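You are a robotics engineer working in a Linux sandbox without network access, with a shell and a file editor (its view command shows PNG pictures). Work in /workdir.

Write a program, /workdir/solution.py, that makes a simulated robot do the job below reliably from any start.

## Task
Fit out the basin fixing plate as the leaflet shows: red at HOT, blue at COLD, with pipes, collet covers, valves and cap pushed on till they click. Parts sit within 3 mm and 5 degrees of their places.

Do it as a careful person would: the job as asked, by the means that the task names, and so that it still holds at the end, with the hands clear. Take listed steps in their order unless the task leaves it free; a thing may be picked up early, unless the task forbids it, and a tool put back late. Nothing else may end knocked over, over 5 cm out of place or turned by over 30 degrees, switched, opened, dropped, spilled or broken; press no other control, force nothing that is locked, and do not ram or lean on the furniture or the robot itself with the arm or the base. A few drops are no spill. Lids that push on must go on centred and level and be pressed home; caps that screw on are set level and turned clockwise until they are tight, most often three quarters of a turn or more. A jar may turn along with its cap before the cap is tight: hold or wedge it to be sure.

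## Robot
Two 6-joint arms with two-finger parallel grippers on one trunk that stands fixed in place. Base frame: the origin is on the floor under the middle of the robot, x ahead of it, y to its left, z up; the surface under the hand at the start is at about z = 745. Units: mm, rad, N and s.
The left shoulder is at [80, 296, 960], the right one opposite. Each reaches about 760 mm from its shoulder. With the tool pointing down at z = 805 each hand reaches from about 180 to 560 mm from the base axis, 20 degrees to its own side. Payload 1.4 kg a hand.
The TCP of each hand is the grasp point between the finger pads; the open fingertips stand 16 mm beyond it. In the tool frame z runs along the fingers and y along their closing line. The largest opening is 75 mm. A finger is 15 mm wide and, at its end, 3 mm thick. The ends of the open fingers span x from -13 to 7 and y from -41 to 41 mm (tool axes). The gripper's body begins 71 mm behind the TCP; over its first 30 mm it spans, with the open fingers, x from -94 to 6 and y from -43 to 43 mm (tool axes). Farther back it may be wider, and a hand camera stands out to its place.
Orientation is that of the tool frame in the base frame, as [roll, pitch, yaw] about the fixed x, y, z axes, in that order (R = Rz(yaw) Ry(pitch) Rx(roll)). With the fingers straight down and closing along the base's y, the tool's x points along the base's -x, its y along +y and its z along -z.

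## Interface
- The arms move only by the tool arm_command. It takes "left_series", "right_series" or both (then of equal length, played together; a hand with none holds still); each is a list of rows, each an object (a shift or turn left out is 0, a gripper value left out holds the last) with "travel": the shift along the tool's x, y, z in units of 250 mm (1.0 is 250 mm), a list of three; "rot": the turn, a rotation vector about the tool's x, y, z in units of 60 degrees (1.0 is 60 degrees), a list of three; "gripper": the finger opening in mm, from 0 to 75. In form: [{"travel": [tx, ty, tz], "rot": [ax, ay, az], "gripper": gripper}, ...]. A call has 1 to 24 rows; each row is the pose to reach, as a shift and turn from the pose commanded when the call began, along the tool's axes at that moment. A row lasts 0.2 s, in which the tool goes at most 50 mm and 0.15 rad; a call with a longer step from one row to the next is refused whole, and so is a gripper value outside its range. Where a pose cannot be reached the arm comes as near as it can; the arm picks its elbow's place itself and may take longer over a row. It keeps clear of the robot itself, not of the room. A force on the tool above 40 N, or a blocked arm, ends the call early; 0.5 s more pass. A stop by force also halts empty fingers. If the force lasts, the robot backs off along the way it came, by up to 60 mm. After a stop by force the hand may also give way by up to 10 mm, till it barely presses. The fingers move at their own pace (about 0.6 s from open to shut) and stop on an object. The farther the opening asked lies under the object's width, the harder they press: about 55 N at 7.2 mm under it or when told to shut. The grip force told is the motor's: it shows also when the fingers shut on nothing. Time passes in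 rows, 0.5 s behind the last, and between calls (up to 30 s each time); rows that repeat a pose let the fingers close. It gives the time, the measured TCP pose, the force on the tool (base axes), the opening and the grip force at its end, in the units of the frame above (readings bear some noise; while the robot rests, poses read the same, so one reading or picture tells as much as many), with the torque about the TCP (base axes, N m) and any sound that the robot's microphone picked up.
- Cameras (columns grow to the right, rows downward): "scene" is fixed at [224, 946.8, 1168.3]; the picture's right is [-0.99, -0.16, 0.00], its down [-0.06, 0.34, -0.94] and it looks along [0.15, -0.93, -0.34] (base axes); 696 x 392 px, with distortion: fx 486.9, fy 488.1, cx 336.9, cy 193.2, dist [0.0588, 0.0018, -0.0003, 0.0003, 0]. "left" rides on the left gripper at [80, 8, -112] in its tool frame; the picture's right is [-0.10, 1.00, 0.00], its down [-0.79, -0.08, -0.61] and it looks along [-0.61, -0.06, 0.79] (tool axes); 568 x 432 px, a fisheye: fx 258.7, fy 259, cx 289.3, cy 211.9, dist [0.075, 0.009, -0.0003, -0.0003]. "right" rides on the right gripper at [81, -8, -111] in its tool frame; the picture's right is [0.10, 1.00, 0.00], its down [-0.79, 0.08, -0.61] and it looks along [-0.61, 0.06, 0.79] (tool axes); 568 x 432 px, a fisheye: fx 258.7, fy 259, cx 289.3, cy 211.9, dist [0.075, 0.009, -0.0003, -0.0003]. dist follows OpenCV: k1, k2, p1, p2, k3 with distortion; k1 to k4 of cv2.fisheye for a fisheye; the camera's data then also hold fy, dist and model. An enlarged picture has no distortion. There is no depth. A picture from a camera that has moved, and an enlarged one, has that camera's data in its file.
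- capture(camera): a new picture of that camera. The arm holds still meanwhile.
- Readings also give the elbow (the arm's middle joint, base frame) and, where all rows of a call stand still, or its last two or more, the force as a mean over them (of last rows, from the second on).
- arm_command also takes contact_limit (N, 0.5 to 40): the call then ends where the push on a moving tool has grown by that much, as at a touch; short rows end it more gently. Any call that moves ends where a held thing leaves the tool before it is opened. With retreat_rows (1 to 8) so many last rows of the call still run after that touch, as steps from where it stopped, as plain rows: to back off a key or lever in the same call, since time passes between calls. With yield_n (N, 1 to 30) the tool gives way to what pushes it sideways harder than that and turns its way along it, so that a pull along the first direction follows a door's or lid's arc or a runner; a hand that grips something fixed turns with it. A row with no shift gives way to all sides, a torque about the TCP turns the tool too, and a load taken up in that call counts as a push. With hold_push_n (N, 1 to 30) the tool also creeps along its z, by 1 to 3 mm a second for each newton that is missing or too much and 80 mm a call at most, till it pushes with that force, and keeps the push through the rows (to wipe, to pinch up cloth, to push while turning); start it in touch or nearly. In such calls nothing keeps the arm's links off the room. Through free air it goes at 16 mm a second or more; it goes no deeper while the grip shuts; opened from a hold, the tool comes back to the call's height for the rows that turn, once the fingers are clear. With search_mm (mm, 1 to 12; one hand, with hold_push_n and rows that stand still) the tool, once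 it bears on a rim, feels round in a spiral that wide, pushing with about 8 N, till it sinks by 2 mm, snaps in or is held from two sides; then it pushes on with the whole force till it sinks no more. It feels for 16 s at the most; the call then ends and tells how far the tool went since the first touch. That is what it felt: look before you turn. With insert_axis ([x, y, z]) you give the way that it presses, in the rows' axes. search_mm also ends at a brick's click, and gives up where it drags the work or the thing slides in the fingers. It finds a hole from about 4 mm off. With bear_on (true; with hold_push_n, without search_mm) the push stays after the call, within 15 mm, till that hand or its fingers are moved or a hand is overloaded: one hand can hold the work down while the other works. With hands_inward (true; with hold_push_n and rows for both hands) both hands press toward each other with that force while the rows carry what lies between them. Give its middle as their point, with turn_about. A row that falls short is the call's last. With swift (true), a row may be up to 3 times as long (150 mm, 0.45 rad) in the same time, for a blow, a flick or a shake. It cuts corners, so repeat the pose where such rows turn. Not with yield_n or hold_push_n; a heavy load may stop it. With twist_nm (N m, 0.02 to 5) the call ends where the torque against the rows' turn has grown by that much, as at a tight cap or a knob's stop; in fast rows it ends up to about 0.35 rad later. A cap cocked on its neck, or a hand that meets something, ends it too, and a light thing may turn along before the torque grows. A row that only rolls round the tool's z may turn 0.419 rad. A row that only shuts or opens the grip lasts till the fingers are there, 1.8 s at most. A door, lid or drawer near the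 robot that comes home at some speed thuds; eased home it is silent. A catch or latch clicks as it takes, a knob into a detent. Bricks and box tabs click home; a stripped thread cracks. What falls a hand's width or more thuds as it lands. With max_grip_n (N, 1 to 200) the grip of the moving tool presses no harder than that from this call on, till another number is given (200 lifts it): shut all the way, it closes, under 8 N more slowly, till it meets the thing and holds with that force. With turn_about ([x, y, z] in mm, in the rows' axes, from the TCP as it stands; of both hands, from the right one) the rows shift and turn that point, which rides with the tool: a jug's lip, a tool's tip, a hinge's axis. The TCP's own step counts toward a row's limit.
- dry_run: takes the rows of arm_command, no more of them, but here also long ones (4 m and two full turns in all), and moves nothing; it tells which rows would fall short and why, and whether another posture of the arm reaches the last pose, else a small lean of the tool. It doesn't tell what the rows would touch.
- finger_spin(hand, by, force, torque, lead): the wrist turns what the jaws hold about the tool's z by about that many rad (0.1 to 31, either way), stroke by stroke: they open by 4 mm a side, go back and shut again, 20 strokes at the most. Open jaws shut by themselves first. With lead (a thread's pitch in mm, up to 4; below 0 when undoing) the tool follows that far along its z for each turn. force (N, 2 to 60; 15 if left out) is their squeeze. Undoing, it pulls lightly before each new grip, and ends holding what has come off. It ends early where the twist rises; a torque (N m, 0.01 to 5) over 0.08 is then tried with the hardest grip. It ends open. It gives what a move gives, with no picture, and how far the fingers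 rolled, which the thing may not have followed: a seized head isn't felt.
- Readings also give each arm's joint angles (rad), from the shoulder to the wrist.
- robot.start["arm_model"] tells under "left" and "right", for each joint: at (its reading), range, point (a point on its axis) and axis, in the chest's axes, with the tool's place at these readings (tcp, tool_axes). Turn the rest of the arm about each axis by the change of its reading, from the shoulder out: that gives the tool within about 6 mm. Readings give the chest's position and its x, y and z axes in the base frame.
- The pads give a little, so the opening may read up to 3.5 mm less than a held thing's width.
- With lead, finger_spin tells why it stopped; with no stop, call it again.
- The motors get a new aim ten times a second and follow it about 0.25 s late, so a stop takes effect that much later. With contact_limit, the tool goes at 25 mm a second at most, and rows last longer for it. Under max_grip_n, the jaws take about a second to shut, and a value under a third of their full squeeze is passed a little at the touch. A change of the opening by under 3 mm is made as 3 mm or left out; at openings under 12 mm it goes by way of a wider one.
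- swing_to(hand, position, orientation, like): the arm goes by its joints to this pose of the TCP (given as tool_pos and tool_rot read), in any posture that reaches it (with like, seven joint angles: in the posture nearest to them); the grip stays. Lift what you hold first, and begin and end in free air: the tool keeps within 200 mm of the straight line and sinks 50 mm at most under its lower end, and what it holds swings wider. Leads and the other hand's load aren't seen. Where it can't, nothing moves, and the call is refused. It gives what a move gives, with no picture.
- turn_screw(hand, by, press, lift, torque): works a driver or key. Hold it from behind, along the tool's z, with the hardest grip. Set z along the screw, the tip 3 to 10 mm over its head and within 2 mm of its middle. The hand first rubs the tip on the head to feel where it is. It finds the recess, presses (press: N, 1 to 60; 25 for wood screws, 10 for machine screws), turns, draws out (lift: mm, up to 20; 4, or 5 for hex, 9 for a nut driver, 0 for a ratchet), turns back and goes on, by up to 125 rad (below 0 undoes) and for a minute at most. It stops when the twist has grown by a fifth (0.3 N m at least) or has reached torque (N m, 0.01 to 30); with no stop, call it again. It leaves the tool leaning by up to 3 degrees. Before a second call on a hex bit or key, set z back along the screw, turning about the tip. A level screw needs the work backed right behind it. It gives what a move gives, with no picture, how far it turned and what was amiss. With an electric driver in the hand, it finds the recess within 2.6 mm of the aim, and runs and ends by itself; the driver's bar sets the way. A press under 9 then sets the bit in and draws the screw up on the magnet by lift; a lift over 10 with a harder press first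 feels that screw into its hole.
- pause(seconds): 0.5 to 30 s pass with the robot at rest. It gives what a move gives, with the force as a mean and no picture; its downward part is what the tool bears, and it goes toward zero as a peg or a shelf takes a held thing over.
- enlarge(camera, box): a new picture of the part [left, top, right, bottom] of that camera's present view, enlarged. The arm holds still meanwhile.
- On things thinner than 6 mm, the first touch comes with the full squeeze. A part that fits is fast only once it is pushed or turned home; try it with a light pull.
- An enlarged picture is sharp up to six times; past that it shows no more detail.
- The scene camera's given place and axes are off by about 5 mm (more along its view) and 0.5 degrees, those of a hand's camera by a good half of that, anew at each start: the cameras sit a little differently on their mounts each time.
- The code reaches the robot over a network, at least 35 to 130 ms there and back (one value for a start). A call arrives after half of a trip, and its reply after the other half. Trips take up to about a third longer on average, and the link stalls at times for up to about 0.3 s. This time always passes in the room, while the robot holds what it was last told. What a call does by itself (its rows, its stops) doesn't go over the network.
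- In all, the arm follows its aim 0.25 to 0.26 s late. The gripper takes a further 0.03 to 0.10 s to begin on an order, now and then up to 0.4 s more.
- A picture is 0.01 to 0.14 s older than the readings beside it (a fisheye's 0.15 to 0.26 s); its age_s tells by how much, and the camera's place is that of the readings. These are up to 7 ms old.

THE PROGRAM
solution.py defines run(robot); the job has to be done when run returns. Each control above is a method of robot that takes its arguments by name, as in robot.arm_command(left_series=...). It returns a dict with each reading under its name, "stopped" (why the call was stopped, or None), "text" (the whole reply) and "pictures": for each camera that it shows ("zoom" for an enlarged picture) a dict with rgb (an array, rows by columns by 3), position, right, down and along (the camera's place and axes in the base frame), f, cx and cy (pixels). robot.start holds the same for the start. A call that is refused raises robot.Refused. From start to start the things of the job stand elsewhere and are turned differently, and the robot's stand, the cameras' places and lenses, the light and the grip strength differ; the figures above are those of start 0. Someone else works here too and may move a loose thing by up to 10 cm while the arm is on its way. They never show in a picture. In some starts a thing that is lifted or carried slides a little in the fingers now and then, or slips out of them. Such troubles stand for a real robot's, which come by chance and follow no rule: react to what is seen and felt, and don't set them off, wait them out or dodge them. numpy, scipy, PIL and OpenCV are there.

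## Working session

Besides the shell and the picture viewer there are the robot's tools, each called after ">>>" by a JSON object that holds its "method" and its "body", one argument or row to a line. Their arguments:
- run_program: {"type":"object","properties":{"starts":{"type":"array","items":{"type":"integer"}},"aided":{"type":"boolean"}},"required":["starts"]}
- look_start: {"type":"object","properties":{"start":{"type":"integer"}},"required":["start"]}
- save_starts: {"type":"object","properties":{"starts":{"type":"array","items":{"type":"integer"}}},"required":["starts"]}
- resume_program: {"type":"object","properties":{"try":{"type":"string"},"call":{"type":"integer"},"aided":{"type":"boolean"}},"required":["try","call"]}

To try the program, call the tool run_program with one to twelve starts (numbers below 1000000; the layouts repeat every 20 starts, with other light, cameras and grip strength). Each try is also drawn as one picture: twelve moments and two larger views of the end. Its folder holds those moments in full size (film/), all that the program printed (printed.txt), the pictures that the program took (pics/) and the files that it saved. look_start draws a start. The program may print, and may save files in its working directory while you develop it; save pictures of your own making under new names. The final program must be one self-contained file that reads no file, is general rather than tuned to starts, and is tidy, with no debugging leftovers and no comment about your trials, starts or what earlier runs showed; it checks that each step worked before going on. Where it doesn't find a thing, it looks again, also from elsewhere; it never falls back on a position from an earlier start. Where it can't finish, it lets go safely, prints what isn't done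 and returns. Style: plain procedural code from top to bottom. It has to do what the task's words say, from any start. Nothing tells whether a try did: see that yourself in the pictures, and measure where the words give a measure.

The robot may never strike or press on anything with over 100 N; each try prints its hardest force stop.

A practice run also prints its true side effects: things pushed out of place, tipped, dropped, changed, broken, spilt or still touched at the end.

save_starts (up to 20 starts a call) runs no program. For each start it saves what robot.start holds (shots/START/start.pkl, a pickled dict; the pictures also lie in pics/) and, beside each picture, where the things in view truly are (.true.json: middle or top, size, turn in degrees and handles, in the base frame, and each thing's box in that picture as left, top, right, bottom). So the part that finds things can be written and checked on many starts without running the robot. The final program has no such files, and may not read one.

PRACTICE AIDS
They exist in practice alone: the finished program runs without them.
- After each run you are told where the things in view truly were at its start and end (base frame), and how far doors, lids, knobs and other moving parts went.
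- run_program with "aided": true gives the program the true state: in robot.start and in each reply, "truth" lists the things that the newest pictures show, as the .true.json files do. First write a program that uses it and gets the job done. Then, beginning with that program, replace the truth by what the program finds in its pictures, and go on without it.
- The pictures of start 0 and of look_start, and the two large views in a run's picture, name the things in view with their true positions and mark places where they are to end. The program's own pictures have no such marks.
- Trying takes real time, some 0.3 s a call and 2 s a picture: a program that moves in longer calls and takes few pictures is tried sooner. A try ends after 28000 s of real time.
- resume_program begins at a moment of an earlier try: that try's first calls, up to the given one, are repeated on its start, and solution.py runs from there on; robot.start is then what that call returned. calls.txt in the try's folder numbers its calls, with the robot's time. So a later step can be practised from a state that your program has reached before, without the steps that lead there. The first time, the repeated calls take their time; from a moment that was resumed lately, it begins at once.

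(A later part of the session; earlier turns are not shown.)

View /workdir/runs/039_start148/film.png

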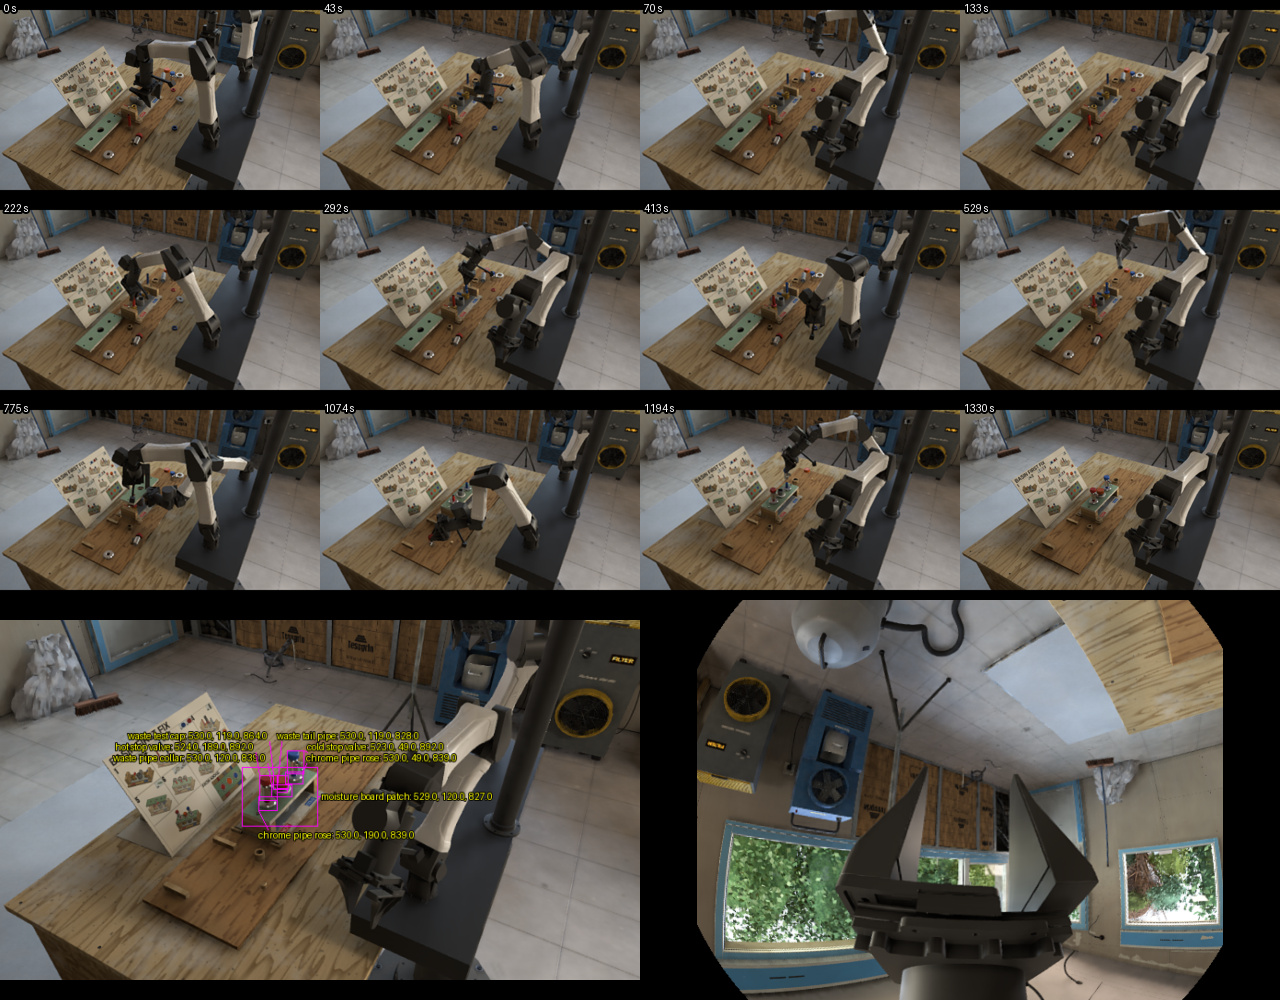

